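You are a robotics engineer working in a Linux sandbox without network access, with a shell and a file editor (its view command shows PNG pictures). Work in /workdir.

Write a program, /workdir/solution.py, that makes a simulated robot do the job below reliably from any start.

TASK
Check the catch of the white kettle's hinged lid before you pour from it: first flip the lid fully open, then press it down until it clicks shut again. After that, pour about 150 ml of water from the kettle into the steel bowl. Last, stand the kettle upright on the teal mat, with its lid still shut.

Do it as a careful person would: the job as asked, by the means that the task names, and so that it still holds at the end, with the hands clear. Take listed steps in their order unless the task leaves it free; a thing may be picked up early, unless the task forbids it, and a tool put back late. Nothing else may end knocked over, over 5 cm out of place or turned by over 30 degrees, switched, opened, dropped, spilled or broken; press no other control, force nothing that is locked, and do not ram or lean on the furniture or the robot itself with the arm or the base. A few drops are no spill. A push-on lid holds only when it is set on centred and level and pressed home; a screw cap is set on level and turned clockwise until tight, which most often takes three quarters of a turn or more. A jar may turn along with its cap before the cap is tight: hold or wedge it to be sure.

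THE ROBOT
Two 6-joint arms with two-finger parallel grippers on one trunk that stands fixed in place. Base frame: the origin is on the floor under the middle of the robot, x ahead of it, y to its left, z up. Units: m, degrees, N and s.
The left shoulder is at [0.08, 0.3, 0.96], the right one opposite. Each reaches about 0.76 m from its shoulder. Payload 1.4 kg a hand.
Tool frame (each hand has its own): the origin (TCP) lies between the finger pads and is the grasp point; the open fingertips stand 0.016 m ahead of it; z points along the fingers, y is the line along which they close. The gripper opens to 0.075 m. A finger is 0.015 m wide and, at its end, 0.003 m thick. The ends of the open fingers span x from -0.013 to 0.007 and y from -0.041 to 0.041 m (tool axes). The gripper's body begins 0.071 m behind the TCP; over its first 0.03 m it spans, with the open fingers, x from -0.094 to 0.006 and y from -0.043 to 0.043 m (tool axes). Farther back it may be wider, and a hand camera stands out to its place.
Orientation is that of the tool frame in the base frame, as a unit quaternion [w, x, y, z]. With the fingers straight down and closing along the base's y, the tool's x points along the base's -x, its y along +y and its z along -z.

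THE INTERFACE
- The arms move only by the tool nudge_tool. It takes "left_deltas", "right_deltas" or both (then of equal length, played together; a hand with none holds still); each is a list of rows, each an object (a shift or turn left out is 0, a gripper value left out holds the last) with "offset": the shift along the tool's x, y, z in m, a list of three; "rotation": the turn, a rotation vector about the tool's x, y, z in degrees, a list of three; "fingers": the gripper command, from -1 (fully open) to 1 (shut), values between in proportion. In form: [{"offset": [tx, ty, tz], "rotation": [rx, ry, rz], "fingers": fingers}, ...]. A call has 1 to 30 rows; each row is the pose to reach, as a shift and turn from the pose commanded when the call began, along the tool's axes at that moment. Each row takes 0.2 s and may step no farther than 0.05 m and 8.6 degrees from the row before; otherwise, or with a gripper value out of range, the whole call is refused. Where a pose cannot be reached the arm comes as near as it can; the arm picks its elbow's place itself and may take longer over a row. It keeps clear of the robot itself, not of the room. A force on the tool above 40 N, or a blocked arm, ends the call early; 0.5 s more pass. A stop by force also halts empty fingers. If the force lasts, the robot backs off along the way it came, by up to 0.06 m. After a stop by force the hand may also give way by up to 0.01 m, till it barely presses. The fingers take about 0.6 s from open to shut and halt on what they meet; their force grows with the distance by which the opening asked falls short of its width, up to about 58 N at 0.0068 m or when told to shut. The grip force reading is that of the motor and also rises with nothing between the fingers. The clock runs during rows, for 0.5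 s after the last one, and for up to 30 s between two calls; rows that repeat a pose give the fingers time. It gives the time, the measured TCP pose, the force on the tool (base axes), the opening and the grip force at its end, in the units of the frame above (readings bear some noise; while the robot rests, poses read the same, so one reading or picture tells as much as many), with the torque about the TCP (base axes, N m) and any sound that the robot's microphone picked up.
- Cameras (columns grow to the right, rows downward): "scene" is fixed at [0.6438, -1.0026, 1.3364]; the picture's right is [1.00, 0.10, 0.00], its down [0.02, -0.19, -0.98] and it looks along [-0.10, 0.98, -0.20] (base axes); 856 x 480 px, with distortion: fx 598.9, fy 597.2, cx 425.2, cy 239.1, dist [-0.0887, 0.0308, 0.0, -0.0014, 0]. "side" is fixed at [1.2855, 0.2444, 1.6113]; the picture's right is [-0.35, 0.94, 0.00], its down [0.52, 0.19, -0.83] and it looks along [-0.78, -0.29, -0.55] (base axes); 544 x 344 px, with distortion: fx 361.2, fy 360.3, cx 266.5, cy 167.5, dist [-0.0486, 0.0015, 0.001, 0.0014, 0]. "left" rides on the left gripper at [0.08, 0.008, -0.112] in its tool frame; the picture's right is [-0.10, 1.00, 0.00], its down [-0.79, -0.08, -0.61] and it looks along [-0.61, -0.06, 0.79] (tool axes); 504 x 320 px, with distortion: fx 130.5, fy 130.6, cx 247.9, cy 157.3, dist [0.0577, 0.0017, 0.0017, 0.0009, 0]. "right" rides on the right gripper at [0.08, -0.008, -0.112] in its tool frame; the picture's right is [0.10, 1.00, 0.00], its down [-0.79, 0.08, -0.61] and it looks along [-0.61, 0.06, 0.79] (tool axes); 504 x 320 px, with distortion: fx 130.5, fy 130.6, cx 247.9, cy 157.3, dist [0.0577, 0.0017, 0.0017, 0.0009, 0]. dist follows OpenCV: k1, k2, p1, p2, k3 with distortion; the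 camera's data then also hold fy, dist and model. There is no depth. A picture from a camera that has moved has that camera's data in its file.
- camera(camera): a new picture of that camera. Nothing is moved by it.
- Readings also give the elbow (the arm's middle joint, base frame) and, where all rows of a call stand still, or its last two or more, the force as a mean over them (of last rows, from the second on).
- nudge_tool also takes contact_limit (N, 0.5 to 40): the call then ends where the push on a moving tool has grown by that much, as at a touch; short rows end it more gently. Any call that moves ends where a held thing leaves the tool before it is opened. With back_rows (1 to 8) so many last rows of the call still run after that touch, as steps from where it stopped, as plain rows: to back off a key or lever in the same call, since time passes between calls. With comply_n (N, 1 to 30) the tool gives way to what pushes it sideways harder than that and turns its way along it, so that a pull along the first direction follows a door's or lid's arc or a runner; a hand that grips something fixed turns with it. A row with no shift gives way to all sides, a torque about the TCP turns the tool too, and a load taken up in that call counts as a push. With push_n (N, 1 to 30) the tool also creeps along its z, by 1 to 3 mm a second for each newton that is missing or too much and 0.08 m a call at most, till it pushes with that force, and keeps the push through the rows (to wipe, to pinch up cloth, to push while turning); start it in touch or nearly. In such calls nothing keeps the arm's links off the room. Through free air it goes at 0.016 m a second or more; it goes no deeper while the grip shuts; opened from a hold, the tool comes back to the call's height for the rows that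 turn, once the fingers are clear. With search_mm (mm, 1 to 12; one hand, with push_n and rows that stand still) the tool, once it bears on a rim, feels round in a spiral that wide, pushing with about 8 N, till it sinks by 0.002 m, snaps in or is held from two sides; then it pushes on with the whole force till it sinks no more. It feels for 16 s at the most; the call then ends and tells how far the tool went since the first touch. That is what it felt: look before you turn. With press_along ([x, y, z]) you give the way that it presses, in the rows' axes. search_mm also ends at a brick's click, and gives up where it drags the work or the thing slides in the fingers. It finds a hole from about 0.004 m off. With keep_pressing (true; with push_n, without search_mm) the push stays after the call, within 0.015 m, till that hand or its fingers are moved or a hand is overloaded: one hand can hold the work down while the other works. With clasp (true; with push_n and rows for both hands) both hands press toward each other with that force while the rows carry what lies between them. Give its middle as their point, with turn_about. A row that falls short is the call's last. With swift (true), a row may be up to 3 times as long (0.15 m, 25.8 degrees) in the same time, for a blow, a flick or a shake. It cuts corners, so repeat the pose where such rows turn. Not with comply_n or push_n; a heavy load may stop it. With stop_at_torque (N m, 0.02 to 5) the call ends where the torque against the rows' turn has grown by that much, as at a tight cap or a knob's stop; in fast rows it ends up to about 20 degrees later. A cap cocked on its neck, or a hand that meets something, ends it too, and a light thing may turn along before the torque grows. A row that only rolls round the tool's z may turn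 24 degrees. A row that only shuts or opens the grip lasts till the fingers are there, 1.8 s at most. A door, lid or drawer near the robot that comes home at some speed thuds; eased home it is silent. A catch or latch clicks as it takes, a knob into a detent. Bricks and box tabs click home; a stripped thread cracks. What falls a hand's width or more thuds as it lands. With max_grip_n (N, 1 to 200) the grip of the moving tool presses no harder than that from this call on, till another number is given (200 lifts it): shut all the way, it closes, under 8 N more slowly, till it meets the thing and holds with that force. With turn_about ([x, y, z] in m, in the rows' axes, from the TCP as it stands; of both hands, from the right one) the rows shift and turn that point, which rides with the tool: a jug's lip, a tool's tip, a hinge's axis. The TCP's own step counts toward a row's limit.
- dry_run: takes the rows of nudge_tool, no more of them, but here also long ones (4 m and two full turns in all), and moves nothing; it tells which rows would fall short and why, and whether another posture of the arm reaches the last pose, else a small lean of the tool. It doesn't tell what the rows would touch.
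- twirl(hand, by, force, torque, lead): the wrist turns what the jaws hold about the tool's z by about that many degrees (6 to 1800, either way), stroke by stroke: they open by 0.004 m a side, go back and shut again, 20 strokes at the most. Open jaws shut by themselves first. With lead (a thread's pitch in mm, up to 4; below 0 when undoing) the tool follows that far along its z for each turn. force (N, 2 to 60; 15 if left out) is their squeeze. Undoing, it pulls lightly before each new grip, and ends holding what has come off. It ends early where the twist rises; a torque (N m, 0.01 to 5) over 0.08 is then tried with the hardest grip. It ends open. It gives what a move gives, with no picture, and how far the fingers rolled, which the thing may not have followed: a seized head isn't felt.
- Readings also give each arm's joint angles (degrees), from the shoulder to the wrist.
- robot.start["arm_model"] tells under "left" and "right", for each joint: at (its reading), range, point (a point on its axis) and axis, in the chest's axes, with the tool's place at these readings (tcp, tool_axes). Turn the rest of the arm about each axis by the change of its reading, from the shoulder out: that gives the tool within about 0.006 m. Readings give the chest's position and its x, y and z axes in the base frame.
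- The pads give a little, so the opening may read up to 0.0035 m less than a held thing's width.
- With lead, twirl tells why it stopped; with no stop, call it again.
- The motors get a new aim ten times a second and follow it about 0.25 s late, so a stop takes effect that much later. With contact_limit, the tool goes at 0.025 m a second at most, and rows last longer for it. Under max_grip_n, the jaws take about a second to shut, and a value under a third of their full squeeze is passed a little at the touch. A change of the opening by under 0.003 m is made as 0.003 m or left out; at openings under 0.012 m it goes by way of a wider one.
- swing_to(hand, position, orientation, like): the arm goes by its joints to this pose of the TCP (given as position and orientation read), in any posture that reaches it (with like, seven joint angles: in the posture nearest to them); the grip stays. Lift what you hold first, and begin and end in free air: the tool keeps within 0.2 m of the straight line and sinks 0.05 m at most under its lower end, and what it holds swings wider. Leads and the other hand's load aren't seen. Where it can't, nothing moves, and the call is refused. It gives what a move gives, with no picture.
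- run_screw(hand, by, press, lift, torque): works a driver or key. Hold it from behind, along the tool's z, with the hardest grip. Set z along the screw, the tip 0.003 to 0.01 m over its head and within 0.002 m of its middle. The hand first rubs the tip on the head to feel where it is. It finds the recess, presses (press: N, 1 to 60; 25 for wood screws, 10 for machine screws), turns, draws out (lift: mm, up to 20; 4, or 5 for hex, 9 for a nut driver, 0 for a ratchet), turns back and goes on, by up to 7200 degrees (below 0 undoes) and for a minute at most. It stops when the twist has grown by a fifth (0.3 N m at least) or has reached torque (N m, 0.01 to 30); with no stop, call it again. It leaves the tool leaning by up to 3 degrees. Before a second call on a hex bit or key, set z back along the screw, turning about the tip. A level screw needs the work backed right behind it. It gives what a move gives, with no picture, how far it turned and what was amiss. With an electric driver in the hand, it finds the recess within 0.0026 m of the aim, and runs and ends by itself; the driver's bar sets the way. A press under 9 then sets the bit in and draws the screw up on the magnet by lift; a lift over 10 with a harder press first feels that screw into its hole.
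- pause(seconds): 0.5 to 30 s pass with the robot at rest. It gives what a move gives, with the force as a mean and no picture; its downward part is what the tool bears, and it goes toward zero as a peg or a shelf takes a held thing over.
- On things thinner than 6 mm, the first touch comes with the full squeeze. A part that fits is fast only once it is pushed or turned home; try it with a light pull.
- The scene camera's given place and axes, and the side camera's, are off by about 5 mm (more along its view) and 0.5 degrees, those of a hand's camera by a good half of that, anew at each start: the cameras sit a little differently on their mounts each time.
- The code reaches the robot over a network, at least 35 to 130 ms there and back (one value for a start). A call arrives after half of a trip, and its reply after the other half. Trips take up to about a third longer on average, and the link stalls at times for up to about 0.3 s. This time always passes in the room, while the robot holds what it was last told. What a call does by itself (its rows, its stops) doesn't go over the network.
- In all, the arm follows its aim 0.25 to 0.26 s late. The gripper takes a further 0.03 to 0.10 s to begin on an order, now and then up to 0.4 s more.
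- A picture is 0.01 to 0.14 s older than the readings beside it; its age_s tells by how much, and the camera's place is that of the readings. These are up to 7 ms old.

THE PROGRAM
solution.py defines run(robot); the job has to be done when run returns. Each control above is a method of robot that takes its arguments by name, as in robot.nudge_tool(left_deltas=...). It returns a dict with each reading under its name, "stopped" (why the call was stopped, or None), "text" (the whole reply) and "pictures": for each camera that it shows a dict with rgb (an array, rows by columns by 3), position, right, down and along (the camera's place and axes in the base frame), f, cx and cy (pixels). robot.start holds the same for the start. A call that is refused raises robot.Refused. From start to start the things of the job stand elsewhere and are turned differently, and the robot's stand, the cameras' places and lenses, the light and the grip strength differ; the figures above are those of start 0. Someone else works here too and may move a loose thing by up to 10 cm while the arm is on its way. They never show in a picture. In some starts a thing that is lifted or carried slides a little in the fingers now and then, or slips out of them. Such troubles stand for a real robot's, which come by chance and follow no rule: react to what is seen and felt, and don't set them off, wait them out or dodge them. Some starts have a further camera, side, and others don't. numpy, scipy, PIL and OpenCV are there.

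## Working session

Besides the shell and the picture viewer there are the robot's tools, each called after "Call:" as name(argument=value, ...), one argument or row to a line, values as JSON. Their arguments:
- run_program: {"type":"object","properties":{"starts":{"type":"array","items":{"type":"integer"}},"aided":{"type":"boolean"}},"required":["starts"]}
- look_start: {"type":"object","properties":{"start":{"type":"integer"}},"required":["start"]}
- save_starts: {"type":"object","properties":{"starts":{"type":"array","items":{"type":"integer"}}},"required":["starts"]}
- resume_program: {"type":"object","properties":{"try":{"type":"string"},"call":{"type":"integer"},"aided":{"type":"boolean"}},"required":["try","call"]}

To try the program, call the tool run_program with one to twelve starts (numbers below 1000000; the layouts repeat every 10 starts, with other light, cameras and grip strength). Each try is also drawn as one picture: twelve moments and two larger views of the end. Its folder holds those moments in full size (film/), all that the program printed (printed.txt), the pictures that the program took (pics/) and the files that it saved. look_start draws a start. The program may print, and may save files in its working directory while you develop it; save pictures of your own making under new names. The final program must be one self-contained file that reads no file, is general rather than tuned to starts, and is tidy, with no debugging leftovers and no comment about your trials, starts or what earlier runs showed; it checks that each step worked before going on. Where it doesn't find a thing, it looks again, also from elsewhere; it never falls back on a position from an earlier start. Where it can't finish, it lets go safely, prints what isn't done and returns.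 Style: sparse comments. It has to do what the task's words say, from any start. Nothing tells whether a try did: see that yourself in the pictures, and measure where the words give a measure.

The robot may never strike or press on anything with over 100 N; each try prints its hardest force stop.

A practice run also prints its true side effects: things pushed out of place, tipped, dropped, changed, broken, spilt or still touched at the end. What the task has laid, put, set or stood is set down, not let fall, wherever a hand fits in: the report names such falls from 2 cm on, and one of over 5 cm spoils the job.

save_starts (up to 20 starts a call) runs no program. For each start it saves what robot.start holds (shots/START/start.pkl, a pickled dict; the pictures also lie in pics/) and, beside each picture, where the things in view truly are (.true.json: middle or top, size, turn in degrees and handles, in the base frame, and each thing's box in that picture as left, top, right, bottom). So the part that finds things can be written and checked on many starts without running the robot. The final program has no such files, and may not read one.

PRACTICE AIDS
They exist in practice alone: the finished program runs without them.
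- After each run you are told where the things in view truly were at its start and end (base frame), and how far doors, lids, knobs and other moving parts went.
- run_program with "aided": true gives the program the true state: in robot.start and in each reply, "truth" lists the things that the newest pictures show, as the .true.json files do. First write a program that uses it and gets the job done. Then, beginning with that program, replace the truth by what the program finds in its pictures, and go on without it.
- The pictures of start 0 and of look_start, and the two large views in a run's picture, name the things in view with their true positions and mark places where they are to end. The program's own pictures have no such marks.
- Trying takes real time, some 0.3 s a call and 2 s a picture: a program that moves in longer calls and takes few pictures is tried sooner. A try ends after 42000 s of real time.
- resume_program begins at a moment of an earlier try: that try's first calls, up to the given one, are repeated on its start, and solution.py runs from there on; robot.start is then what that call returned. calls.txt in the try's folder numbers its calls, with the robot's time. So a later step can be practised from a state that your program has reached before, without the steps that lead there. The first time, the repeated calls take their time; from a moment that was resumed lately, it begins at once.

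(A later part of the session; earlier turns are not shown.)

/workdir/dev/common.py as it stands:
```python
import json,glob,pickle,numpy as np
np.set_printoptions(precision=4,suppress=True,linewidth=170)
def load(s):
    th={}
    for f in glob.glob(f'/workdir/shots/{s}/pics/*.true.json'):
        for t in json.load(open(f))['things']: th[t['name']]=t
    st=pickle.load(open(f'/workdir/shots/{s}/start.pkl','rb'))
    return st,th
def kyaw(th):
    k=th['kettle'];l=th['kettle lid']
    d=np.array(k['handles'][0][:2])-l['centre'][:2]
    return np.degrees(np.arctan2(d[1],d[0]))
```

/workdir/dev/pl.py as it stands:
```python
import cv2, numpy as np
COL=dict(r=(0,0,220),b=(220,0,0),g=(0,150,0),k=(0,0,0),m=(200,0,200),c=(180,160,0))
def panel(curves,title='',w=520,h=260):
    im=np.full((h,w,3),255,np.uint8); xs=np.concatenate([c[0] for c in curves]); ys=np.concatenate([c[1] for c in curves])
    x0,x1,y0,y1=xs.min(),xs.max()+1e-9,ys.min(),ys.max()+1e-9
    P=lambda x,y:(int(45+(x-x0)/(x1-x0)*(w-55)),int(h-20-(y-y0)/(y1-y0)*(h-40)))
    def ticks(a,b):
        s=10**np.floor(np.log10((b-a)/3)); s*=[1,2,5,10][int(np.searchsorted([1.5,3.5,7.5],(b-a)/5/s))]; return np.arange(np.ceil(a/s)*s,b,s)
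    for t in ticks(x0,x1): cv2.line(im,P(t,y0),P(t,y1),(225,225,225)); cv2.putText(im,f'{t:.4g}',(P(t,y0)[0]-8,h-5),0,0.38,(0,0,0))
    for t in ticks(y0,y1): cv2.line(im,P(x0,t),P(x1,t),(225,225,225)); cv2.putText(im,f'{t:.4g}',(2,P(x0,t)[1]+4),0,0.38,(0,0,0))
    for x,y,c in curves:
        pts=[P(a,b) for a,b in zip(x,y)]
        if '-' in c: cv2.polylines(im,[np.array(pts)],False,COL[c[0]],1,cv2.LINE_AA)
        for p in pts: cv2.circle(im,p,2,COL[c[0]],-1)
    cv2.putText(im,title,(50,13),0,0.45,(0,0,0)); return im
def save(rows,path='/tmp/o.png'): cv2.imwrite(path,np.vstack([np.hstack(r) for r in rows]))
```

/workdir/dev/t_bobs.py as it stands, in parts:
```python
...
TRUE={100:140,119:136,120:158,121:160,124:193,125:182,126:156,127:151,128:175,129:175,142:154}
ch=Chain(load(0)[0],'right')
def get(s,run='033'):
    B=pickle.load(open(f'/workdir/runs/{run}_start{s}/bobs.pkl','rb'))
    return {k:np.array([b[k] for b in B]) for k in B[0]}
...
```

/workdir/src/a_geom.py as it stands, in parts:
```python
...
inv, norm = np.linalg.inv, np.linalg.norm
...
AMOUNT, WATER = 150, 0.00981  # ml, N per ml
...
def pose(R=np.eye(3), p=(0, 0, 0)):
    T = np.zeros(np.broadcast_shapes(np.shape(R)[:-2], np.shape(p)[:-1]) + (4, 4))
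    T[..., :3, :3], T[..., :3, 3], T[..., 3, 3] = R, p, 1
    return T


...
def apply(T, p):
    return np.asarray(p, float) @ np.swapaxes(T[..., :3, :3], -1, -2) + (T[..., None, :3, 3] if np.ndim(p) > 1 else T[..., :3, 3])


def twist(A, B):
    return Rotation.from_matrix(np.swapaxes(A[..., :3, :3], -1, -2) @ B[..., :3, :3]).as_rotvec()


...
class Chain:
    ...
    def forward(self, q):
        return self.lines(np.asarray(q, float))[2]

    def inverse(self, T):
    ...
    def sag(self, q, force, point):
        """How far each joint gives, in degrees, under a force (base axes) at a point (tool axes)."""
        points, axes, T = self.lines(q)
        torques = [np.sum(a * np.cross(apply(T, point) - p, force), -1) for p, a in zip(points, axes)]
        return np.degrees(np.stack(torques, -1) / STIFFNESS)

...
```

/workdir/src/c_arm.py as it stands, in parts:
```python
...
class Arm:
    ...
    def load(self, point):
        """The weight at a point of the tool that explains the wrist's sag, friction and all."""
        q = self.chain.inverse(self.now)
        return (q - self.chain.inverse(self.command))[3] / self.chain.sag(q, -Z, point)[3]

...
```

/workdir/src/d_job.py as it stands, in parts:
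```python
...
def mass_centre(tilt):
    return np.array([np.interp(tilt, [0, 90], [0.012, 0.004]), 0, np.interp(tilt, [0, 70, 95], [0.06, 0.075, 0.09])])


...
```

Call:
run_program(
  starts=[119,121],
  aided=true,
)

```text
start 119: the program ran to its end; ended at 112 s after 129 calls; force stops 0; side effects: none; picture: runs/040_start119/film.png
truly, at the start (base frame, m): kettle lid middle [0.5, 0.165, 1.099], turned to -0.0 degrees (shut 0.0, open 82.0); kettle middle [0.476, 0.151, 0.998], turned -150.0 degrees; steel mixing bowl middle [0.647, -0.166, 0.962], turned 154.0 degrees; silicone mat middle [0.7, 0.171, 0.903], turned -90.0 degrees; kettle switch middle [0.406, 0.222, 0.922], turned to -0.0 degrees (shut 0.0, open 14.0); silicone spatula middle [0.468, -0.581, 0.906], turned -90.0 degrees; medium glass beaker middle [0.701, 0.35, 0.947], turned -102.0 degrees
truly, at the end (base frame, m): kettle lid middle [0.5, 0.165, 1.099], turned to -0.0 degrees (shut 0.0, open 82.0); kettle middle [0.476, 0.151, 0.998], turned -150.0 degrees; steel mixing bowl middle [0.647, -0.166, 0.962], turned 154.0 degrees; silicone mat middle [0.7, 0.171, 0.903], turned -90.0 degrees; kettle switch middle [0.406, 0.222, 0.922], turned to -0.0 degrees (shut 0.0, open 14.0); medium glass beaker middle [0.701, 0.35, 0.947], turned -102.0 degrees
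truly, parts that move: kettle lid turns from 0 (shut) to 82 (open) degrees: -0 at the start, -0 to -0 on the way, -0 at the end; kettle switch turns from 0 (shut) to 14 (open) degrees: -0 at the start, -0 to -0 on the way, -0 at the end

start 121: the program ran to its end; ended at 106 s after 129 calls; force stops 0; side effects: none; picture: runs/040_start121/film.png
truly, at the start (base frame, m): kettle lid middle [0.472, 0.164, 1.099], turned to -0.0 degrees (shut 0.0, open 82.0); kettle middle [0.491, 0.144, 0.998], turned -45.0 degrees; steel mixing bowl middle [0.498, -0.234, 0.962], turned -78.0 degrees; silicone mat middle [0.7, 0.044, 0.903], turned -90.0 degrees; silicone spatula middle [0.468, -0.531, 0.906], turned -90.0 degrees; kettle switch middle [0.44, 0.058, 0.922], turned to -0.0 degrees (shut 0.0, open 14.0); medium glass beaker middle [0.701, 0.223, 0.947], turned -102.0 degrees; rinsing beaker middle [0.724, 0.35, 0.963], turned -82.0 degrees; cream jar lid middle [0.665, -0.55, 0.949], turned -80.0 degrees
truly, at the end (base frame, m): kettle lid middle [0.472, 0.164, 1.099], turned to -0.0 degrees (shut 0.0, open 82.0); kettle middle [0.491, 0.144, 0.998], turned -45.0 degrees; steel mixing bowl middle [0.498, -0.234, 0.962], turned -78.0 degrees; silicone mat middle [0.7, 0.044, 0.903], turned -90.0 degrees; kettle switch middle [0.44, 0.058, 0.922], turned to -0.0 degrees (shut 0.0, open 14.0); medium glass beaker middle [0.701, 0.223, 0.947], turned -102.0 degrees; rinsing beaker middle [0.724, 0.35, 0.963], turned -82.0 degrees
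truly, parts that move: kettle lid turns from 0 (shut) to 82 (open) degrees: -0 at the start, -0 to -0 on the way, -0 at the end; kettle switch turns from 0 (shut) to 14 (open) degrees: -0 at the start, -0 to -0 on the way, -0 at the end
```

```bash
cd /workdir/dev; python3 - <<'E'
import pickle,numpy as np
np.set_printoptions(precision=2,suppress=True,linewidth=200)
B=pickle.load(open('/workdir/runs/040_start121/bobs.pkl','rb'))
for b in B: print(b['tag'],f"{b['side']:2d}",b['J'][0]-b['cmd'],b['J'][1]-b['J'][0],b['t'])
E
```

```text
0  1 [-0.1 -0.4  0.7 -0.6 -0.1 -0.4] [ 0.   0.1 -0.1  0.  -0.1  0.1] [5.5, 6.3]
0 -1 [-0.1  0.7 -0.2  0.3 -0.2 -0.3] [0. 0. 0. 0. 0. 0.] [7.1, 7.9]
0  1 [-0.1 -0.5  0.5 -0.8 -0.2 -0.3] [0.  0.  0.  0.  0.1 0. ] [8.7, 9.4]
0 -1 [-0.1  0.8 -0.1  0.2 -0.1 -0.3] [0. 0. 0. 0. 0. 0.] [10.2, 11.0]
0  1 [-0.1 -0.6  0.6 -0.9 -0.1 -0.3] [0.  0.1 0.  0.  0.  0. ] [11.8, 12.5]
0 -1 [-0.1  0.7 -0.3  0.4 -0.1 -0.3] [ 0.  -0.1  0.1  0.   0.   0. ] [13.3, 14.1]
0  1 [ 0.  -0.6  0.8 -0.9 -0.1 -0.3] [-0.1  0.   0.   0.   0.   0. ] [14.9, 15.7]
0 -1 [ 0.   0.7  0.   0.2  0.  -0.3] [ 0.   0.   0.   0.  -0.1  0. ] [16.5, 17.2]
0  1 [ 0.  -0.6  0.7 -0.9  0.  -0.3] [0.  0.  0.  0.1 0.  0. ] [18.0, 18.8]
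0 -1 [-0.1  0.7  0.   0.2  0.  -0.3] [0.  0.  0.  0.1 0.  0. ] [19.6, 20.3]
0  1 [-0.1 -0.6  0.7 -0.9 -0.1 -0.3] [ 0.1  0.   0.  -0.1  0.1  0. ] [21.1, 21.9]
0 -1 [ 0.   0.7 -0.1  0.3  0.  -0.3] [0. 0. 0. 0. 0. 0.] [22.7, 23.5]
0  1 [-0.1 -0.7  0.7 -1.   0.  -0.3] [0.1 0.  0.  0.  0.  0. ] [24.3, 25.1]
0 -1 [ 0.   0.6  0.1  0.2  0.  -0.3] [ 0.   0.1 -0.1  0.   0.   0. ] [25.9, 26.6]
0  1 [ 0.  -0.7  0.7 -0.9  0.  -0.3] [0. 0. 0. 0. 0. 0.] [27.4, 28.2]
0 -1 [ 0.   0.7 -0.2  0.3  0.  -0.3] [0. 0. 0. 0. 0. 0.] [29.0, 29.7]
1  1 [ 0.  -0.6  0.8 -0.9  0.  -0.3] [ 0.   0.1 -0.1  0.1  0.   0. ] [30.5, 31.3]
1 -1 [ 0.2  0.9 -0.5  0.8  0.1 -0.3] [0.  0.  0.  0.1 0.  0. ] [32.1, 32.8]
1  1 [ 0.2 -0.1  0.6 -0.6  0.1 -0.3] [ 0.   0.   0.  -0.1  0.  -0.1] [33.6, 34.4]
1 -1 [ 0.2  0.6 -0.1  0.1  0.1 -0.3] [0.  0.1 0.  0.  0.  0. ] [35.2, 36.0]
1  1 [ 0.2 -0.3  0.6 -0.4  0.3 -0.1] [ 0.  -0.1  0.   0.   0.   0. ] [36.8, 37.5]
1 -1 [ 0.1  0.7 -0.6  0.9  0.1 -0.4] [ 0.   0.   0.1 -0.2  0.   0.1] [38.3, 39.0]
1  1 [ 0.2 -0.4  0.8 -0.8  0.1 -0.5] [ 0.   0.  -0.1  0.4  0.   0.1] [39.9, 40.6]
1 -1 [ 0.3  0.6 -0.1  0.3  0.2 -0.5] [-0.1  0.   0.   0.  -0.1  0.1] [41.4, 42.2]
1  1 [ 0.2 -0.4  0.5 -0.5  0.1 -0.2] [0. 0. 0. 0. 0. 0.] [43.0, 43.7]
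1 -1 [ 0.3  0.7 -0.4  0.6  0.3 -0.4] [-0.1  0.   0.   0.   0.   0. ] [44.5, 45.3]
1  1 [ 0.2 -0.3  0.6 -0.6  0.2 -0.6] [0.  0.  0.  0.  0.  0.1] [46.1, 46.8]
1 -1 [ 0.2  0.8 -0.6  0.7  0.3 -0.2] [-0.1  0.   0.   0.  -0.1  0. ] [47.6, 48.4]
1  1 [ 0.2 -0.3  0.5 -0.6  0.3 -0.4] [ 0.   0.   0.  -0.1  0.   0. ] [49.2, 49.9]
1 -1 [ 0.2  0.7 -0.2  0.3  0.2 -0.1] [0.  0.  0.  0.  0.1 0. ] [50.7, 51.5]
1  1 [ 0.2 -0.3  0.2 -0.1  0.1 -0.4] [0.  0.  0.  0.  0.1 0.1] [52.3, 53.0]
1 -1 [ 0.2  0.8 -0.3  0.3  0.1 -0.5] [0. 0. 0. 0. 0. 0.] [53.8, 54.6]
2  1 [-0.2 -0.6  0.8 -0.7 -0.5  0.4] [0. 0. 0. 0. 0. 0.] [55.5, 56.3]
2 -1 [-0.2  1.  -0.4  0.5 -0.5  0.4] [0. 0. 0. 0. 0. 0.] [57.1, 57.9]
2  1 [-0.2 -0.8  0.7 -0.9 -0.5  0.4] [ 0.   0.3 -0.2  0.2  0.   0. ] [58.8, 59.5]
2 -1 [-0.1  0.7 -0.1  0.4 -0.4  0.4] [ 0.  -0.1  0.  -0.1 -0.1  0. ] [60.4, 61.1]
2  1 [-0.1 -0.7  0.5 -0.8 -0.4  0.4] [-0.1  0.1  0.   0.  -0.1  0. ] [62.0, 62.7]
2 -1 [-0.2  0.9 -0.2  0.5 -0.5  0.4] [0. 0. 0. 0. 0. 0.] [63.6, 64.3]
2  1 [-0.2 -0.8  0.6 -0.9 -0.5  0.4] [0.  0.  0.  0.1 0.  0. ] [65.2, 66.0]
2 -1 [-0.2  0.9 -0.2  0.4 -0.5  0.4] [0. 0. 0. 0. 0. 0.] [66.8, 67.6]
2  1 [-0.2 -0.8  0.6 -0.9 -0.5  0.4] [0. 0. 0. 0. 0. 0.] [68.5, 69.2]
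2 -1 [-0.2  1.  -0.4  0.6 -0.5  0.4] [0. 0. 0. 0. 0. 0.] [70.1, 70.8]
2  1 [-0.1 -0.6  0.5 -0.8 -0.4  0.3] [0.  0.1 0.  0.  0.  0. ] [71.7, 72.4]
2 -1 [-0.1  0.9 -0.3  0.4 -0.4  0.3] [0.  0.1 0.  0.  0.  0. ] [73.3, 74.0]
2  1 [-0.1 -0.9  0.7 -1.  -0.4  0.3] [-0.1  0.   0.   0.   0.   0. ] [74.9, 75.7]
2 -1 [-0.2  1.  -0.2  0.6 -0.4  0.3] [0. 0. 0. 0. 0. 0.] [76.5, 77.2]
2  1 [-0.1 -0.9  0.6 -0.9 -0.4  0.3] [ 0.   0.   0.  -0.1  0.   0. ] [78.1, 78.9]
2 -1 [-0.1  0.9 -0.1  0.4 -0.4  0.3] [0.  0.  0.  0.1 0.  0. ] [79.7, 80.5]
3  1 [-0.2 -0.7  0.4 -0.8 -0.4  0.3] [0.  0.1 0.  0.  0.  0. ] [81.3, 82.1]
3 -1 [ 0.2  0.9 -0.4  0.7  0.  -0.2] [ 0.   0.   0.   0.   0.  -0.1] [83.0, 83.7]
3  1 [ 0.3 -0.7  0.4 -0.8  0.4 -0.5] [0. 0. 0. 0. 0. 0.] [84.6, 85.3]
3 -1 [ 0.1  0.9 -0.6  0.9  0.  -0.3] [ 0.  -0.1  0.  -0.1  0.1  0. ] [86.2, 86.9]
3  1 [ 0.1 -0.6  0.1 -0.4  0.1 -0.3] [0. 0. 0. 0. 0. 0.] [87.8, 88.5]
3 -1 [ 0.   0.9 -0.4  0.6  0.  -0.3] [0. 0. 0. 0. 0. 0.] [89.4, 90.2]
3  1 [ 0.1 -0.6  0.3 -0.6  0.  -0.5] [0.  0.2 0.  0.1 0.  0. ] [91.0, 91.8]
3 -1 [ 0.1  0.7 -0.7  1.1  0.  -0.4] [0.  0.1 0.  0.  0.1 0. ] [92.7, 93.4]
3  1 [ 0.1 -0.6  0.1 -0.2  0.  -0.3] [0.  0.  0.  0.  0.1 0. ] [94.3, 95.0]
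3 -1 [ 0.1  0.8 -0.4  0.8  0.1 -0.3] [0. 0. 0. 0. 0. 0.] [95.9, 96.6]
3  1 [ 0.1 -0.5  0.1 -0.3  0.1 -0.4] [0. 0. 0. 0. 0. 0.] [97.5, 98.2]
3 -1 [ 0.   0.7 -0.5  0.9  0.  -0.4] [0.1 0.  0.  0.  0.1 0. ] [99.1, 99.8]
3  1 [ 0.2 -0.5  0.3 -0.4  0.1 -0.6] [0. 0. 0. 0. 0. 0.] [100.7, 101.5]
3 -1 [ 0.1  0.9 -0.7  1.1  0.2 -0.5] [ 0.1 -0.3  0.3 -0.2  0.   0. ] [102.3, 103.1]
3  1 [ 0.  -0.6  0.4 -0.6  0.  -0.3] [0. 0. 0. 0. 0. 0.] [103.9, 104.7]
3 -1 [ 0.1  0.7 -0.3  0.6  0.  -0.3] [ 0.  -0.1  0.  -0.1  0.1  0. ] [105.5, 106.3]
```

```bash
cd /workdir/dev; cat > t_round.py <<'E'
from t_bobs import *
import warnings; warnings.simplefilter('ignore')
for s in (119,121):
    B=pickle.load(open(f'/workdir/runs/040_start{s}/bobs.pkl','rb'))
    cmd=np.array([b['cmd'] for b in B]); J=np.array([b['J'][0] for b in B]); side=np.array([b['side'] for b in B]); tag=np.array([b['tag'] for b in B])
    T=ch.forward(cmd); lag=J-cmd
    r=lag.copy()
    for t in range(4):
        for sd in (1,-1): k=(tag==t)&(side==sd); r[k]-=np.median(r[k],0)
    k=(tag%2==1)&(np.arange(len(tag))%16>1)
    for dp,dq in ((3,9),(3,3),(9,3),(9,2),(2,9)):
        Tr=pose(Rotation.from_quat(Rotation.from_matrix(T[:,:3,:3]).as_quat().round(dq)).as_matrix(),T[:,:3,3].round(dp)); d=ch.inverse(Tr)-cmd
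        print(s,dp,dq,'sd of change',d[k].std(0),'corr',np.array([np.corrcoef(d[k,j],r[k,j])[0,1] for j in range(6)]))
    print('resid sd',r[k].std(0)); print(np.corrcoef(r[k].T))
    E=ch.forward(cmd+r)[:,:3,3]-T[:,:3,3]; print((E[k]*1000).std(0), np.degrees(twist(T,ch.forward(cmd+r)))[k].std(0))
    print(r[k,3].round(1))
E
python3 t_round.py
```

```text
119 3 9 sd of change [0.06 0.06 0.11 0.07 0.05 0.02] corr [-0.19 -0.18 -0.29 -0.05 -0.14 -0.08]
119 3 3 sd of change [0.06 0.06 0.1  0.07 0.08 0.04] corr [-0.11 -0.16 -0.3   0.03 -0.04 -0.01]
119 9 3 sd of change [0.02 0.   0.03 0.05 0.06 0.04] corr [0.19 0.31 0.01 0.11 0.07 0.04]
119 9 2 sd of change [0.2  0.06 0.4  0.69 0.52 0.33] corr [-0.03  0.42 -0.23  0.03 -0.21 -0.34]
119 2 9 sd of change [0.57 0.67 1.03 0.62 0.53 0.21] corr [-0.11  0.27 -0.22  0.04 -0.02  0.35]
resid sd [0.12 0.07 0.13 0.22 0.18 0.14]
[[ 1.   -0.04  0.04  0.02  0.86 -0.41]
 [-0.04  1.   -0.08  0.23  0.01 -0.11]
 [ 0.04 -0.08  1.   -0.71  0.08  0.13]
 [ 0.02  0.23 -0.71  1.   -0.04 -0.03]
 [ 0.86  0.01  0.08 -0.04  1.   -0.54]
 [-0.41 -0.11  0.13 -0.03 -0.54  1.  ]]
[0.64 0.59 0.98] [0.18 0.11 0.14]
[ 0.   0.   0.  -0.1 -0.1  0.5  0.2  0.4  0.5  0.   0.   0.   0.   0.  -0.2 -0.1 -0.   0.1  0.2  0.2  0.3 -0.2  0.1 -0.6  0.  -0.1 -0.1  0.1]
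121 3 9 sd of change [0.06 0.06 0.11 0.07 0.05 0.02] corr [-0.25  0.    0.01  0.05 -0.12  0.13]
121 3 3 sd of change [0.06 0.06 0.1  0.07 0.08 0.04] corr [-0.29 -0.    0.06  0.23  0.1  -0.07]
121 9 3 sd of change [0.02 0.   0.03 0.05 0.06 0.04] corr [-0.11 -0.07  0.18  0.25  0.23 -0.15]
121 9 2 sd of change [0.2  0.06 0.4  0.69 0.52 0.33] corr [ 0.28 -0.05  0.26  0.26  0.14 -0.06]
121 2 9 sd of change [0.57 0.67 1.03 0.62 0.53 0.21] corr [-0.19 -0.35  0.2   0.19  0.19 -0.1 ]
resid sd [0.06 0.09 0.17 0.22 0.1  0.13]
[[ 1.   -0.06  0.2  -0.18  0.59 -0.27]
 [-0.06  1.   -0.29  0.26  0.01  0.06]
 [ 0.2  -0.29  1.   -0.9  -0.04 -0.02]
 [-0.18  0.26 -0.9   1.   -0.    0.07]
 [ 0.59  0.01 -0.04 -0.    1.   -0.05]
 [-0.27  0.06 -0.02  0.07 -0.05  1.  ]]
[0.63 0.44 0.82] [0.13 0.08 0.12]
[ 0.  -0.4  0.2  0.5 -0.2 -0.2  0.1  0.1  0.   0.2  0.  -0.1  0.5 -0.1 -0.3  0.1  0.1 -0.2 -0.1  0.2  0.3 -0.1  0.2  0.1  0.1  0.3 -0.1 -0.2]
```

```bash
cd /workdir/dev; cat > t_comb.py <<'E'
from t_bobs import *
import warnings; warnings.simplefilter('ignore')
np.set_printoptions(precision=3)
def resid(lag,lev,side,t,k):
    A=np.column_stack([np.ones(k.sum()),side[k],t[k]-t[k].mean(),side[k]*(t[k]-t[k].mean())]); return lag[k]-A@np.linalg.lstsq(A,lag[k],rcond=None)[0]
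for name,run,S in (('dry ramp','038',[119,121,126,142,103,129]),('dry sweep','038',[119,121,126,103,129]),('wet ramp','033',list(TRUE)),('wet rest','033',list(TRUE))):
  for src in ('q','joints'):
    R=[];V=[]
    for s in S:
        D=get(s,run); q=D['q'] if src=='q' else np.delete(D['joints'],2,1); lag=q-D['cmd']; n=np.arange(len(q))
        lev=np.array([ch.sag(qq+D['error'][0],-Z,apply(inv(h),mass_centre(t))) for qq,h,t in zip(q,D['held'],D['tilt'])])
        ks={'dry ramp':lambda:[(D['tag']==2)&(n>139)],'dry sweep':lambda:[(n>3)&(n<45),(n>72)&(n<113)],'wet ramp':lambda:[(n>10)&(n<25)],'wet rest':lambda:[n<10,n>=len(n)-10]}[name]()
        for k in ks: R.append(resid(lag,lev,D['side'],n*1.0,k)*np.sqrt(k.sum()/(k.sum()-4))); V.append(lev[k].mean(0))
    R=np.vstack(R); v=np.mean(V,0); C=np.cov(R.T); out=f'{name} {src} sd {R.std(0)} '
    for js in ([3],[2,3],[1,2,3]):
        w=np.linalg.solve(C[np.ix_(js,js)],v[js]); w/=w[-1]; out+=f' | {w} {np.sqrt(w@C[np.ix_(js,js)]@w)/(w@v[js]):.3f}'
    print(out)
E
python3 t_comb.py
```

```text
dry ramp q sd [0.099 0.113 0.256 0.291 0.187 0.147]  | [1.] 0.260 | [0.933 1.   ] 0.154 | [1.183 1.129 1.   ] 0.134
dry ramp joints sd [0.1   0.112 0.247 0.287 0.182 0.138]  | [1.] 0.256 | [0.945 1.   ] 0.154 | [1.02  1.117 1.   ] 0.140
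dry sweep q sd [0.051 0.079 0.168 0.139 0.079 0.053]  | [1.] 0.120 | [0.562 1.   ] 0.089 | [0.137 0.585 1.   ] 0.089
dry sweep joints sd [0.054 0.075 0.138 0.107 0.039 0.027]  | [1.] 0.092 | [0.351 1.   ] 0.082 | [0.084 0.354 1.   ] 0.082
wet ramp q sd [0.088 0.068 0.189 0.255 0.214 0.156]  | [1.] 0.205 | [1.086 1.   ] 0.127 | [2.521 1.378 1.   ] 0.098
wet ramp joints sd [0.086 0.071 0.177 0.23  0.194 0.15 ]  | [1.] 0.185 | [0.973 1.   ] 0.127 | [2.021 1.089 1.   ] 0.102
wet rest q sd [0.039 0.047 0.154 0.129 0.072 0.051]  | [1.] 0.106 | [0.583 1.   ] 0.077 | [1.427 0.695 1.   ] 0.067
wet rest joints sd [0.041 0.043 0.13  0.101 0.036 0.019]  | [1.] 0.083 | [0.401 1.   ] 0.072 | [1.244 0.349 1.   ] 0.063
```

```bash
cd /workdir/dev; cat > t_comb2.py <<'E'
from t_bobs import *
import warnings; warnings.simplefilter('ignore')
np.set_printoptions(precision=1)
DD={s:get(s) for s in TRUE}; tr=np.array(list(TRUE.values()))
for src in ('q','joints'):
  for hm in ('const','upd','ends'):
    for w in ([0,0,1],[0,0.6,1],[0,1,1],[0,1.3,1],[0.5,1,1],[1,1,1]):
        E=[];W=[]
        for s,D in DD.items():
            q=D['q'] if src=='q' else np.delete(D['joints'],2,1); lag=q-D['cmd']; n=len(q)
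            H={'const':[D['held'][0]]*n,'upd':D['held'],'ends':[D['held'][9]]*10+[D['held'][-1]]*(n-10)}[hm]
            lev=np.array([ch.sag(qq+D['error'][0],-Z,apply(inv(h),[0.006,0,0.074])) for qq,h in zip(q,H)])
            L=(lag[:,1:4]@w)/(lev[:,1:4]@w); E.append((L[:10].mean()-L[-10:].mean())/WATER); W.append(L[:10].mean())
        e=np.array(E)-tr; print(src,hm,w,e.round(),'mean',e.mean().round(1),'sd',e.std().round(1),'W',np.mean(W).round(2),np.std(W).round(2))
E
python3 t_comb2.py
```

```text
q const [0, 0, 1] [ -9.  33.  -1.  50.  29.  15. -21.  -4.   8. -12.  -7.] mean 7.4 sd 20.9 W 11.07 0.33
q const [0, 0.6, 1] [ -6.   9.  -8.  27.  21.  10. -12.  -1.  -2.  -2.  -7.] mean 2.7 sd 12.0 W 11.1 0.34
q const [0, 1, 1] [ -4.  -4. -12.  15.  16.   8.  -7.   0.  -7.   3.  -7.] mean 0.2 sd 9.1 W 11.11 0.34
q const [0, 1.3, 1] [ -3. -12. -14.   8.  13.   7.  -4.   1. -11.   7.  -7.] mean -1.5 sd 8.8 W 11.12 0.34
q const [0.5, 1, 1] [ 4.  0.  4. 33. 22. 20.  5. 14. -0.  4.  5.] mean 10.1 sd 10.2 W 11.19 0.32
q const [1, 1, 1] [11.  4. 16. 47. 27. 29. 16. 26.  5.  5. 14.] mean 18.2 sd 12.5 W 11.25 0.3
q upd [0, 0, 1] [-13.  18.  -1.  35.  17.  14. -29.  -4.   2. -12. -10.] mean 1.5 sd 17.3 W 11.07 0.33
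q upd [0, 0.6, 1] [ -9.  -5.  -8.  13.   9.  10. -20.  -1.  -7.  -3. -10.] mean -2.9 sd 9.4 W 11.1 0.34
q upd [0, 1, 1] [ -8. -18. -11.   1.   5.   7. -15.  -0. -12.   3. -10.] mean -5.2 sd 8.3 W 11.11 0.34
q upd [0, 1.3, 1] [ -7. -25. -14.  -6.   2.   6. -12.   1. -15.   6. -10.] mean -6.7 sd 9.4 W 11.12 0.35
q upd [0.5, 1, 1] [  1. -13.   4.  20.  12.  19.  -2.  14.  -5.   4.   2.] mean 5.0 sd 9.7 W 11.19 0.32
q upd [1, 1, 1] [ 7. -9. 16. 34. 17. 28.  9. 26.  1.  5. 12.] mean 13.4 sd 12.1 W 11.26 0.3
q ends [0, 0, 1] [-14.  14.  -2.  34.  -0.  15. -29.  -6.   3. -11.  -8.] mean -0.3 sd 16.1 W 11.08 0.34
q ends [0, 0.6, 1] [-11.  -9.  -9.  12.  -7.  10. -20.  -3.  -6.  -1.  -8.] mean -4.6 sd 8.8 W 11.1 0.34
q ends [0, 1, 1] [ -9. -21. -12.   1. -11.   8. -15.  -1. -11.   4.  -8.] mean -6.8 sd 8.3 W 11.11 0.35
q ends [0, 1.3, 1] [ -8. -29. -15.  -7. -13.   7. -12.  -0. -15.   8.  -8.] mean -8.3 sd 9.8 W 11.12 0.35
q ends [0.5, 1, 1] [ -0. -16.   3.  19.  -3.  20.  -2.  13.  -4.   5.   4.] mean 3.5 sd 10.1 W 11.19 0.32
q ends [1, 1, 1] [  6. -12.  16.  34.   3.  29.   9.  24.   2.   6.  14.] mean 11.9 sd 12.7 W 11.26 0.3
joints const [0, 0, 1] [ -7.  33.   1.  45.  23.  18. -15.  -8.   9. -18.  -8.] mean 6.7 sd 19.7 W 11.09 0.32
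joints const [0, 0.6, 1] [-5. 11. -5. 23. 16. 12. -8. -3. -3. -6. -7.] mean 2.3 sd 10.6 W 11.1 0.33
joints const [0, 1, 1] [-4. -1. -8. 12. 13. 10. -5.  0. -9. -0. -7.] mean 0.0 sd 7.6 W 11.11 0.34
joints const [0, 1.3, 1] [ -3.  -9. -10.   4.  11.   8.  -3.   2. -13.   4.  -7.] mean -1.5 sd 7.5 W 11.11 0.35
joints const [0.5, 1, 1] [ 5.  3.  7. 29. 18. 20.  7. 14. -2.  2.  5.] mean 9.8 sd 9.0 W 11.19 0.31
joints const [1, 1, 1] [11.  6. 19. 44. 22. 29. 16. 25.  4.  3. 15.] mean 17.7 sd 11.5 W 11.26 0.29
joints upd [0, 0, 1] [-10.  18.   1.  30.  10.  17. -23.  -8.   4. -19. -11.] mean 0.8 sd 16.1 W 11.09 0.33
joints upd [0, 0.6, 1] [ -8.  -3.  -4.   9.   5.  12. -16.  -3.  -8.  -7. -10.] mean -3.2 sd 8.1 W 11.1 0.34
joints upd [0, 1, 1] [ -7. -15.  -8.  -2.   2.   9. -13.  -0. -14.  -1. -10.] mean -5.3 sd 7.1 W 11.11 0.34
joints upd [0, 1.3, 1] [ -7. -22.  -9.  -9.  -0.   7. -10.   2. -18.   3. -10.] mean -6.7 sd 8.5 W 11.11 0.35
joints upd [0.5, 1, 1] [  1. -10.   7.  16.   7.  20.  -1.  14.  -6.   1.   2.] mean 4.7 sd 8.8 W 11.19 0.32
joints upd [1, 1, 1] [ 8. -7. 19. 31. 12. 28.  9. 25. -0.  2. 12.] mean 12.9 sd 11.5 W 11.26 0.3
joints ends [0, 0, 1] [-12.  15.   0.  29.  -8.  18. -23. -10.   5. -17.  -9.] mean -1.0 sd 15.4 W 11.09 0.33
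joints ends [0, 0.6, 1] [-10.  -7.  -6.   8. -12.  13. -16.  -4.  -7.  -5.  -8.] mean -4.9 sd 7.9 W 11.11 0.34
joints ends [0, 1, 1] [ -8. -18.  -9.  -3. -14.  10. -12.  -2. -13.   1.  -8.] mean -7.0 sd 7.6 W 11.11 0.35
joints ends [0, 1.3, 1] [ -8. -25. -11. -10. -16.   8. -10.   0. -17.   5.  -8.] mean -8.3 sd 9.2 W 11.12 0.36
joints ends [0.5, 1, 1] [  0. -13.   6.  16.  -8.  20.  -0.  12.  -6.   3.   4.] mean 3.2 sd 9.7 W 11.2 0.32
joints ends [1, 1, 1] [  7. -10.  18.  31.  -2.  29.   9.  24.   1.   4.  14.] mean 11.4 sd 12.5 W 11.26 0.3
```

```bash
cd /workdir
cd dev; cat > t_law4.py <<'E'
from t_bobs import *
from pl import *
import warnings; warnings.simplefilter('ignore')
np.set_printoptions(precision=1)
w=np.array([0,0,0.9,1,0,0])
def prep(s,run='033'):
    D=get(s,run); q=np.delete(D['joints'],2,1); err=D['error'][0]; n=len(q)
    D['dc']=np.diff(D['cmd'],axis=0,prepend=D['cmd'][:1]); gap=np.r_[True,np.abs(np.diff(D['tilt']))>5]; D['ok']=~(gap&(D['tilt']>70))
    for i in np.where(gap)[0]: D['dc'][i]=D['cmd'][i]-D['cmd'][min(i+1,n-1)]
    c=np.array([0.006,0,0.074]); lev=lambda qq,h,c:ch.sag(qq+err,-Z,apply(inv(h),c))@w
    D['lev']=np.array([lev(qq,h,c) for qq,h in zip(q,D['held'])]); D['L']=(q-D['cmd'])@w/D['lev']
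    D['sens']=np.array([lev(qq,h,c+0.001*Z) for qq,h in zip(q,D['held'])])/D['lev']-1
    D['y0']=(D['L'][:10].mean()-D['L'])/WATER
    return D
def sim(D,on,slope,rate,n):
    P=0*on; out=[]; th=D['tilt']; prev=th[0]
    for t,dt in zip(th,D['seconds']):
        if prev-t>5: path=[(prev,0.45),(prev-3,0.15)]
        elif t-prev>5: path=[(t-3,0.9),(t-2,0.4),(t,0.4)]
        else: path=[(prev,dt-0.45),(t,0.45)]
        for x,d in path:
            for _ in range(4):
                ex=np.maximum(slope*(x-on)-P,0); P=P+np.minimum(ex,rate*(ex/50)**n*d/4)
        out.append(P); prev=t
    return np.array(out)
DD={s:prep(s) for s in TRUE}; ON=np.arange(76,95,0.1)
def feats(D,p):
    u=D['tilt']-D['tilt'][:10].mean(); S=-D['sens']*11/WATER
    return np.column_stack([S*u/25,S*(u/25)**2,S*p/150,u/25,p/150,D['dc'][:,2],D['dc'][:,3],(u/25)**2,D['side']*u/25])
def fitall(par,cols):
    c=np.zeros(len(cols)); Ps={s:sim(D,ON,*par) for s,D in DD.items()}; pp={s:0*D['y0'] for s,D in DD.items()}
    for it in range(10):
        A=[];b=[];R=[]
        for s,D in DD.items():
            k=D['ok']; wt=np.where(D['tilt']<68,1/8,1/13)[k]; N=np.column_stack([wt,wt*D['side'][k]]); Pr=np.eye(k.sum())-N@np.linalg.pinv(N)
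            F=feats(D,pp[s])[:,cols]; y=D['y0']-F@c; cost=((Pr@((y[k,None]-Ps[s][k])*wt[:,None]))**2).sum(0); i=np.argmin(cost); pp[s]=Ps[s][:,i]
            A.append(Pr@(F[k]*wt[:,None])); b.append(Pr@((D['y0']-pp[s])[k]*wt)); R.append((s,ON[i],cost[i],pp[s],pp[s][k]+(Pr@((y-pp[s])[k]*wt))/wt))
        c=np.linalg.lstsq(np.vstack(A),np.concatenate(b),rcond=None)[0]
    e=np.array([r[3][-1]-TRUE[r[0]] for r in R])
    print(par,cols,'c',c,'cost',round(sum(r[2] for r in R)),'err',e.round(),e.mean().round(1),e.std().round(1),'on',np.array([r[1] for r in R])); return R
if __name__=='__main__':
  for cols in ([3],[0],[1],[1,3],[1,7],[1,3,5,6],[1,2,3,5,6],[0,1,2,3,4,5,6,7,8]): fitall((21,18,1),cols)
  for slope in (17,21,25,30):
    for rate,n in ((8,1),(13,1),(20,1),(35,1),(13,1.5),(13,2.5)): fitall((slope,rate,n),[1,3,5,6])
  R=fitall((21,18,1),[1,3,5,6]); P=[]
  for s,on,cost,p,y in R:
    D=DD[s]; x=np.arange(len(p)); P.append(panel([(x[D['ok']],y,'b-'),(x,p,'r-'),(x,np.maximum(21*(D['tilt']-on),0),'g-')],f'{s} true {TRUE[s]} onset {on:.1f}',h=340))
  P.append(P[0]*0+255); save([P[i:i+3] for i in range(0,12,3)])
E
python3 t_law4.py
```

```text
(21, 18, 1) [3] c [13.3] cost 1106 err [ -7.   1.  -8.   1.  -4.  10. -10.   7. -11.  -7.  -6.] -3.1 6.5 on [83.3 85.  81.5 86.2 83.2 84.9 84.3 82.5 84.7 83.9 84.7]
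(21, 18, 1) [0] c [5.5] cost 1141 err [ -7.   1.  -8.   1.  -2.  10. -10.   7. -13.  -3.  -6.] -2.8 6.7 on [83.3 85.  81.5 86.2 83.1 84.9 84.3 82.5 84.8 83.7 84.7]
(21, 18, 1) [1] c [5.4] cost 1129 err [ -7.   3.  -8.   1.  -4.  10. -10.   7. -13.  -3.  -6.] -2.8 6.8 on [83.3 84.9 81.5 86.2 83.2 84.9 84.3 82.5 84.8 83.7 84.7]
(21, 18, 1) [1, 3] c [ 4.1 10.7] cost 1049 err [ -9.   3. -10.   1.  -4.   8. -10.   7. -11.  -5.  -6.] -3.3 6.5 on [83.4 84.9 81.6 86.2 83.2 85.  84.3 82.5 84.7 83.8 84.7]
(21, 18, 1) [1, 7] c [ 4. 10.] cost 1050 err [ -9.   1. -10.  -1.  -4.   8. -10.   7. -13.  -5.  -6.] -3.9 6.5 on [83.4 85.  81.6 86.3 83.2 85.  84.3 82.5 84.8 83.8 84.7]
(21, 18, 1) [1, 3, 5, 6] c [ 4.9 12.4 -7.3  4.3] cost 1000 err [-13.   3. -14.  -3.  -8.   3. -14.   3. -13.  -5.  -8.] -6.3 6.7 on [83.6 84.9 81.8 86.4 83.4 85.2 84.5 82.7 84.8 83.8 84.8]
(21, 18, 1) [1, 2, 3, 5, 6] c [ 4.8 -0.4 12.  -7.7  3.4] cost 1000 err [-11.   3. -12.  -1.  -6.   5. -12.   3. -13.  -5.  -8.] -5.1 6.5 on [83.5 84.9 81.7 86.3 83.3 85.1 84.4 82.7 84.8 83.8 84.8]
(21, 18, 1) [0, 1, 2, 3, 4, 5, 6, 7, 8] c [ 9.9 -3.7  1.6 18.5 -8.1 -9.   9.6 -5.5  1.7] cost 976 err [-11.  11. -12.   1.  -4.   5. -12.   3.  -9.   3.  -4.] -2.5 7.5 on [83.5 84.5 81.7 86.2 83.2 85.1 84.4 82.7 84.6 83.4 84.6]
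(17, 8, 1) [1, 3, 5, 6] c [ 3.2  4.8 -5.3  4.7] cost 1076 err [-10.   1. -13.  -1.  -7.   5. -11.   4. -11.  -6. -11.] -5.5 6.3 on [79.3 82.3 77.1 81.1 77.8 79.5 79.9 77.7 80.2 79.2 80.1]
(17, 13, 1) [1, 3, 5, 6] c [ 4.1  6.2 -7.3  2.4] cost 1014 err [-12.   1. -13.  -1.  -8.   5. -13.   3. -15.  -6.  -9.] -6.1 6.5 on [81.2 83.1 79.1 83.4 80.2 81.9 81.9 79.9 82.2 81.1 82.1]
(17, 20, 1) [1, 3, 5, 6] c [ 4.4  5.6 -6.7  2.8] cost 1007 err [-11.  -0. -13.  -2.  -9.   2. -12.   2. -17.  -7. -10.] -7.1 6.4 on [82.2 83.6 80.3 84.8 81.6 83.4 83.  81.2 83.4 82.2 83.5]
(17, 35, 1) [1, 3, 5, 6] c [ 4.   2.9 -5.7  3. ] cost 1047 err [-13.  -1. -14.  -1. -10.   3. -13.   2. -21. -10.  -9.] -7.8 7.2 on [82.9 84.1 81.2 85.8 82.5 84.3 83.8 82.1 84.4 82.9 84.4]
(17, 13, 1.5) [1, 3, 5, 6] c [ 4.1  5.5 -7.   2.3] cost 1010 err [-13.   0. -13.  -2.  -9.   3. -13.   2. -17.  -7. -10.] -6.9 6.5 on [81.3 82.8 79.3 83.8 80.6 82.4 82.  80.2 82.4 81.2 82.5]
(17, 13, 2.5) [1, 3, 5, 6] c [ 3.8  2.9 -6.1  2.7] cost 1048 err [-13.  -1. -14.  -1. -11.   1. -13.   2. -20.  -9. -10.] -7.9 6.9 on [81.2 82.5 79.4 84.  80.8 82.6 82.  80.3 82.6 81.2 82.7]
(21, 8, 1) [1, 3, 5, 6] c [ 3.9 11.6 -5.2  6.8] cost 1035 err [-11.   3. -14.  -2.  -7.   4. -13.   3. -10.  -5.  -8.] -5.5 6.2 on [81.1 83.8 79.1 83.3 80.2 82.  81.9 79.8 82.2 81.3 81.8]
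(21, 13, 1) [1, 3, 5, 6] c [ 4.7 12.6 -7.8  3.9] cost 1003 err [-12.   4. -13.  -3.  -8.   3. -14.   2. -11.  -4.  -7.] -5.7 6.4 on [82.8 84.5 80.9 85.4 82.4 84.2 83.7 81.8 83.9 83.  83.8]
(21, 20, 1) [1, 3, 5, 6] c [ 4.9 12.3 -6.9  4.9] cost 1001 err [-12.   2. -13.  -3.  -9.   3. -13.   2. -15.  -5.  -8.] -6.7 6.4 on [83.7 85.  82.  86.7 83.7 85.5 84.7 83.  85.1 84.  85.1]
(21, 35, 1) [1, 3, 5, 6] c [ 4.7  9.7 -6.6  4.4] cost 1035 err [-14.   3. -14.  -3.  -9.   2. -13.   1. -18.  -9.  -8.] -7.4 6.9 on [84.4 85.4 82.8 87.7 84.5 86.4 85.4 83.9 86.  84.7 86. ]
(21, 13, 1.5) [1, 3, 5, 6] c [ 4.7 11.7 -7.5  3.6] cost 1004 err [-12.   3. -13.  -3.  -9.   3. -14.   2. -15.  -5.  -8.] -6.3 6.6 on [82.9 84.3 81.2 85.9 82.9 84.7 83.9 82.2 84.3 83.2 84.3]
(21, 13, 2.5) [1, 3, 5, 6] c [ 4.4  9.  -6.6  3.9] cost 1036 err [-14.   3. -13.  -2.  -9.   1. -12.   1. -19.  -8.  -9.] -7.3 6.8 on [83.  84.1 81.3 86.2 83.1 85.  83.9 82.4 84.6 83.3 84.6]
(25, 8, 1) [1, 3, 5, 6] c [ 4.2 16.3 -4.7  8.9] cost 1055 err [-12.   5. -14.  -2.  -7.   4. -14.   2.  -8.  -4.  -7.] -5.3 6.7 on [82.4 84.8 80.5 84.8 81.9 83.7 83.3 81.3 83.6 82.8 83.2]
(25, 13, 1) [1, 3, 5, 6] c [ 4.9 17.4 -6.5  6.8] cost 1043 err [-12.   6. -13.  -2.  -8.   4. -14.   2. -10.  -4.  -8.] -5.3 6.7 on [83.9 85.5 82.1 86.7 83.9 85.7 84.9 83.1 85.2 84.4 85.1]
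(25, 20, 1) [1, 3, 5, 6] c [ 5.3 16.8 -7.4  5.6] cost 1047 err [-14.   6. -12.  -2.  -8.   4. -13.  -1. -11.  -5.  -7.] -5.7 6.6 on [84.8 85.9 83.1 87.9 85.1 86.9 85.8 84.3 86.2 85.3 86.2]
(25, 35, 1) [1, 3, 5, 6] c [ 5.  14.8 -6.3  6.4] cost 1077 err [-13.   5. -14.  -3.  -8.   2. -16.  -0. -15.  -7.  -8.] -7.0 6.9 on [85.3 86.4 83.9 88.9 85.9 87.8 86.6 85.1 87.1 85.9 87.1]
(25, 13, 1.5) [1, 3, 5, 6] c [ 5.1 16.5 -7.2  5.8] cost 1049 err [-13.   7. -14.  -3.  -9.   3. -15.   1. -12.  -6.  -7.] -6.1 7.1 on [84.1 85.3 82.5 87.3 84.5 86.3 85.2 83.6 85.6 84.7 85.6]
(25, 13, 2.5) [1, 3, 5, 6] c [ 4.8 13.5 -7.   5. ] cost 1077 err [-14.   7. -15.  -3.  -8.   2. -14.   2. -16.  -8.  -7.] -6.9 7.4 on [84.2 85.2 82.7 87.7 84.7 86.6 85.3 83.8 85.9 84.8 85.9]
(30, 8, 1) [1, 3, 5, 6] c [ 4.5 20.5 -4.3 10.6] cost 1108 err [-12.   8. -13.  -3.  -6.   3. -14.   0.  -5.  -5.  -7.] -4.7 6.5 on [83.5 85.7 81.7 86.2 83.4 85.3 84.5 82.7 84.8 84.2 84.5]
(30, 13, 1) [1, 3, 5, 6] c [ 5.1 21.8 -5.5 10. ] cost 1122 err [-13.   8. -15.  -2.  -8.   4. -15.  -1.  -7.  -3.  -7.] -5.3 7.1 on [84.9 86.4 83.3 87.9 85.3 87.1 86.  84.4 86.3 85.6 86.2]
(30, 20, 1) [1, 3, 5, 6] c [ 5.6 21.1 -7.9  6.3] cost 1133 err [-11.  11. -14.  -2.  -6.   4. -16.   1. -11.  -3.  -5.] -4.8 7.7 on [85.6 86.7 84.2 89.  86.3 88.2 86.9 85.3 87.3 86.4 87.2]
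(30, 35, 1) [1, 3, 5, 6] c [ 5.5 19.3 -7.4  6.7] cost 1158 err [-14.  12. -15.  -2.  -7.   0. -15.   0. -13.  -6.  -8.] -6.1 8.0 on [86.2 87.1 84.9 89.9 87.1 89.1 87.5 86.1 88.1 87.  88.1]
(30, 13, 1.5) [1, 3, 5, 6] c [ 5.3 21.1 -5.9  9.6] cost 1134 err [-13.   9. -16.  -4.  -8.   1. -14.  -2. -11.  -4.  -8.] -6.4 6.9 on [85.1 86.3 83.7 88.6 85.9 87.8 86.3 84.9 86.8 85.9 86.8]
(30, 13, 2.5) [1, 3, 5, 6] c [ 5.2 17.9 -7.5  6.3] cost 1159 err [-14.  11. -15.  -4. -10.   0. -15.  -0. -13.  -5.  -7.] -6.6 7.8 on [85.2 86.2 83.9 89.  86.2 88.1 86.5 85.1 87.1 86.  87.1]
(21, 18, 1) [1, 3, 5, 6] c [ 4.9 12.4 -7.3  4.3] cost 1000 err [-13.   3. -14.  -3.  -8.   3. -14.   3. -13.  -5.  -8.] -6.3 6.7 on [83.6 84.9 81.8 86.4 83.4 85.2 84.5 82.7 84.8 83.8 84.8]
```

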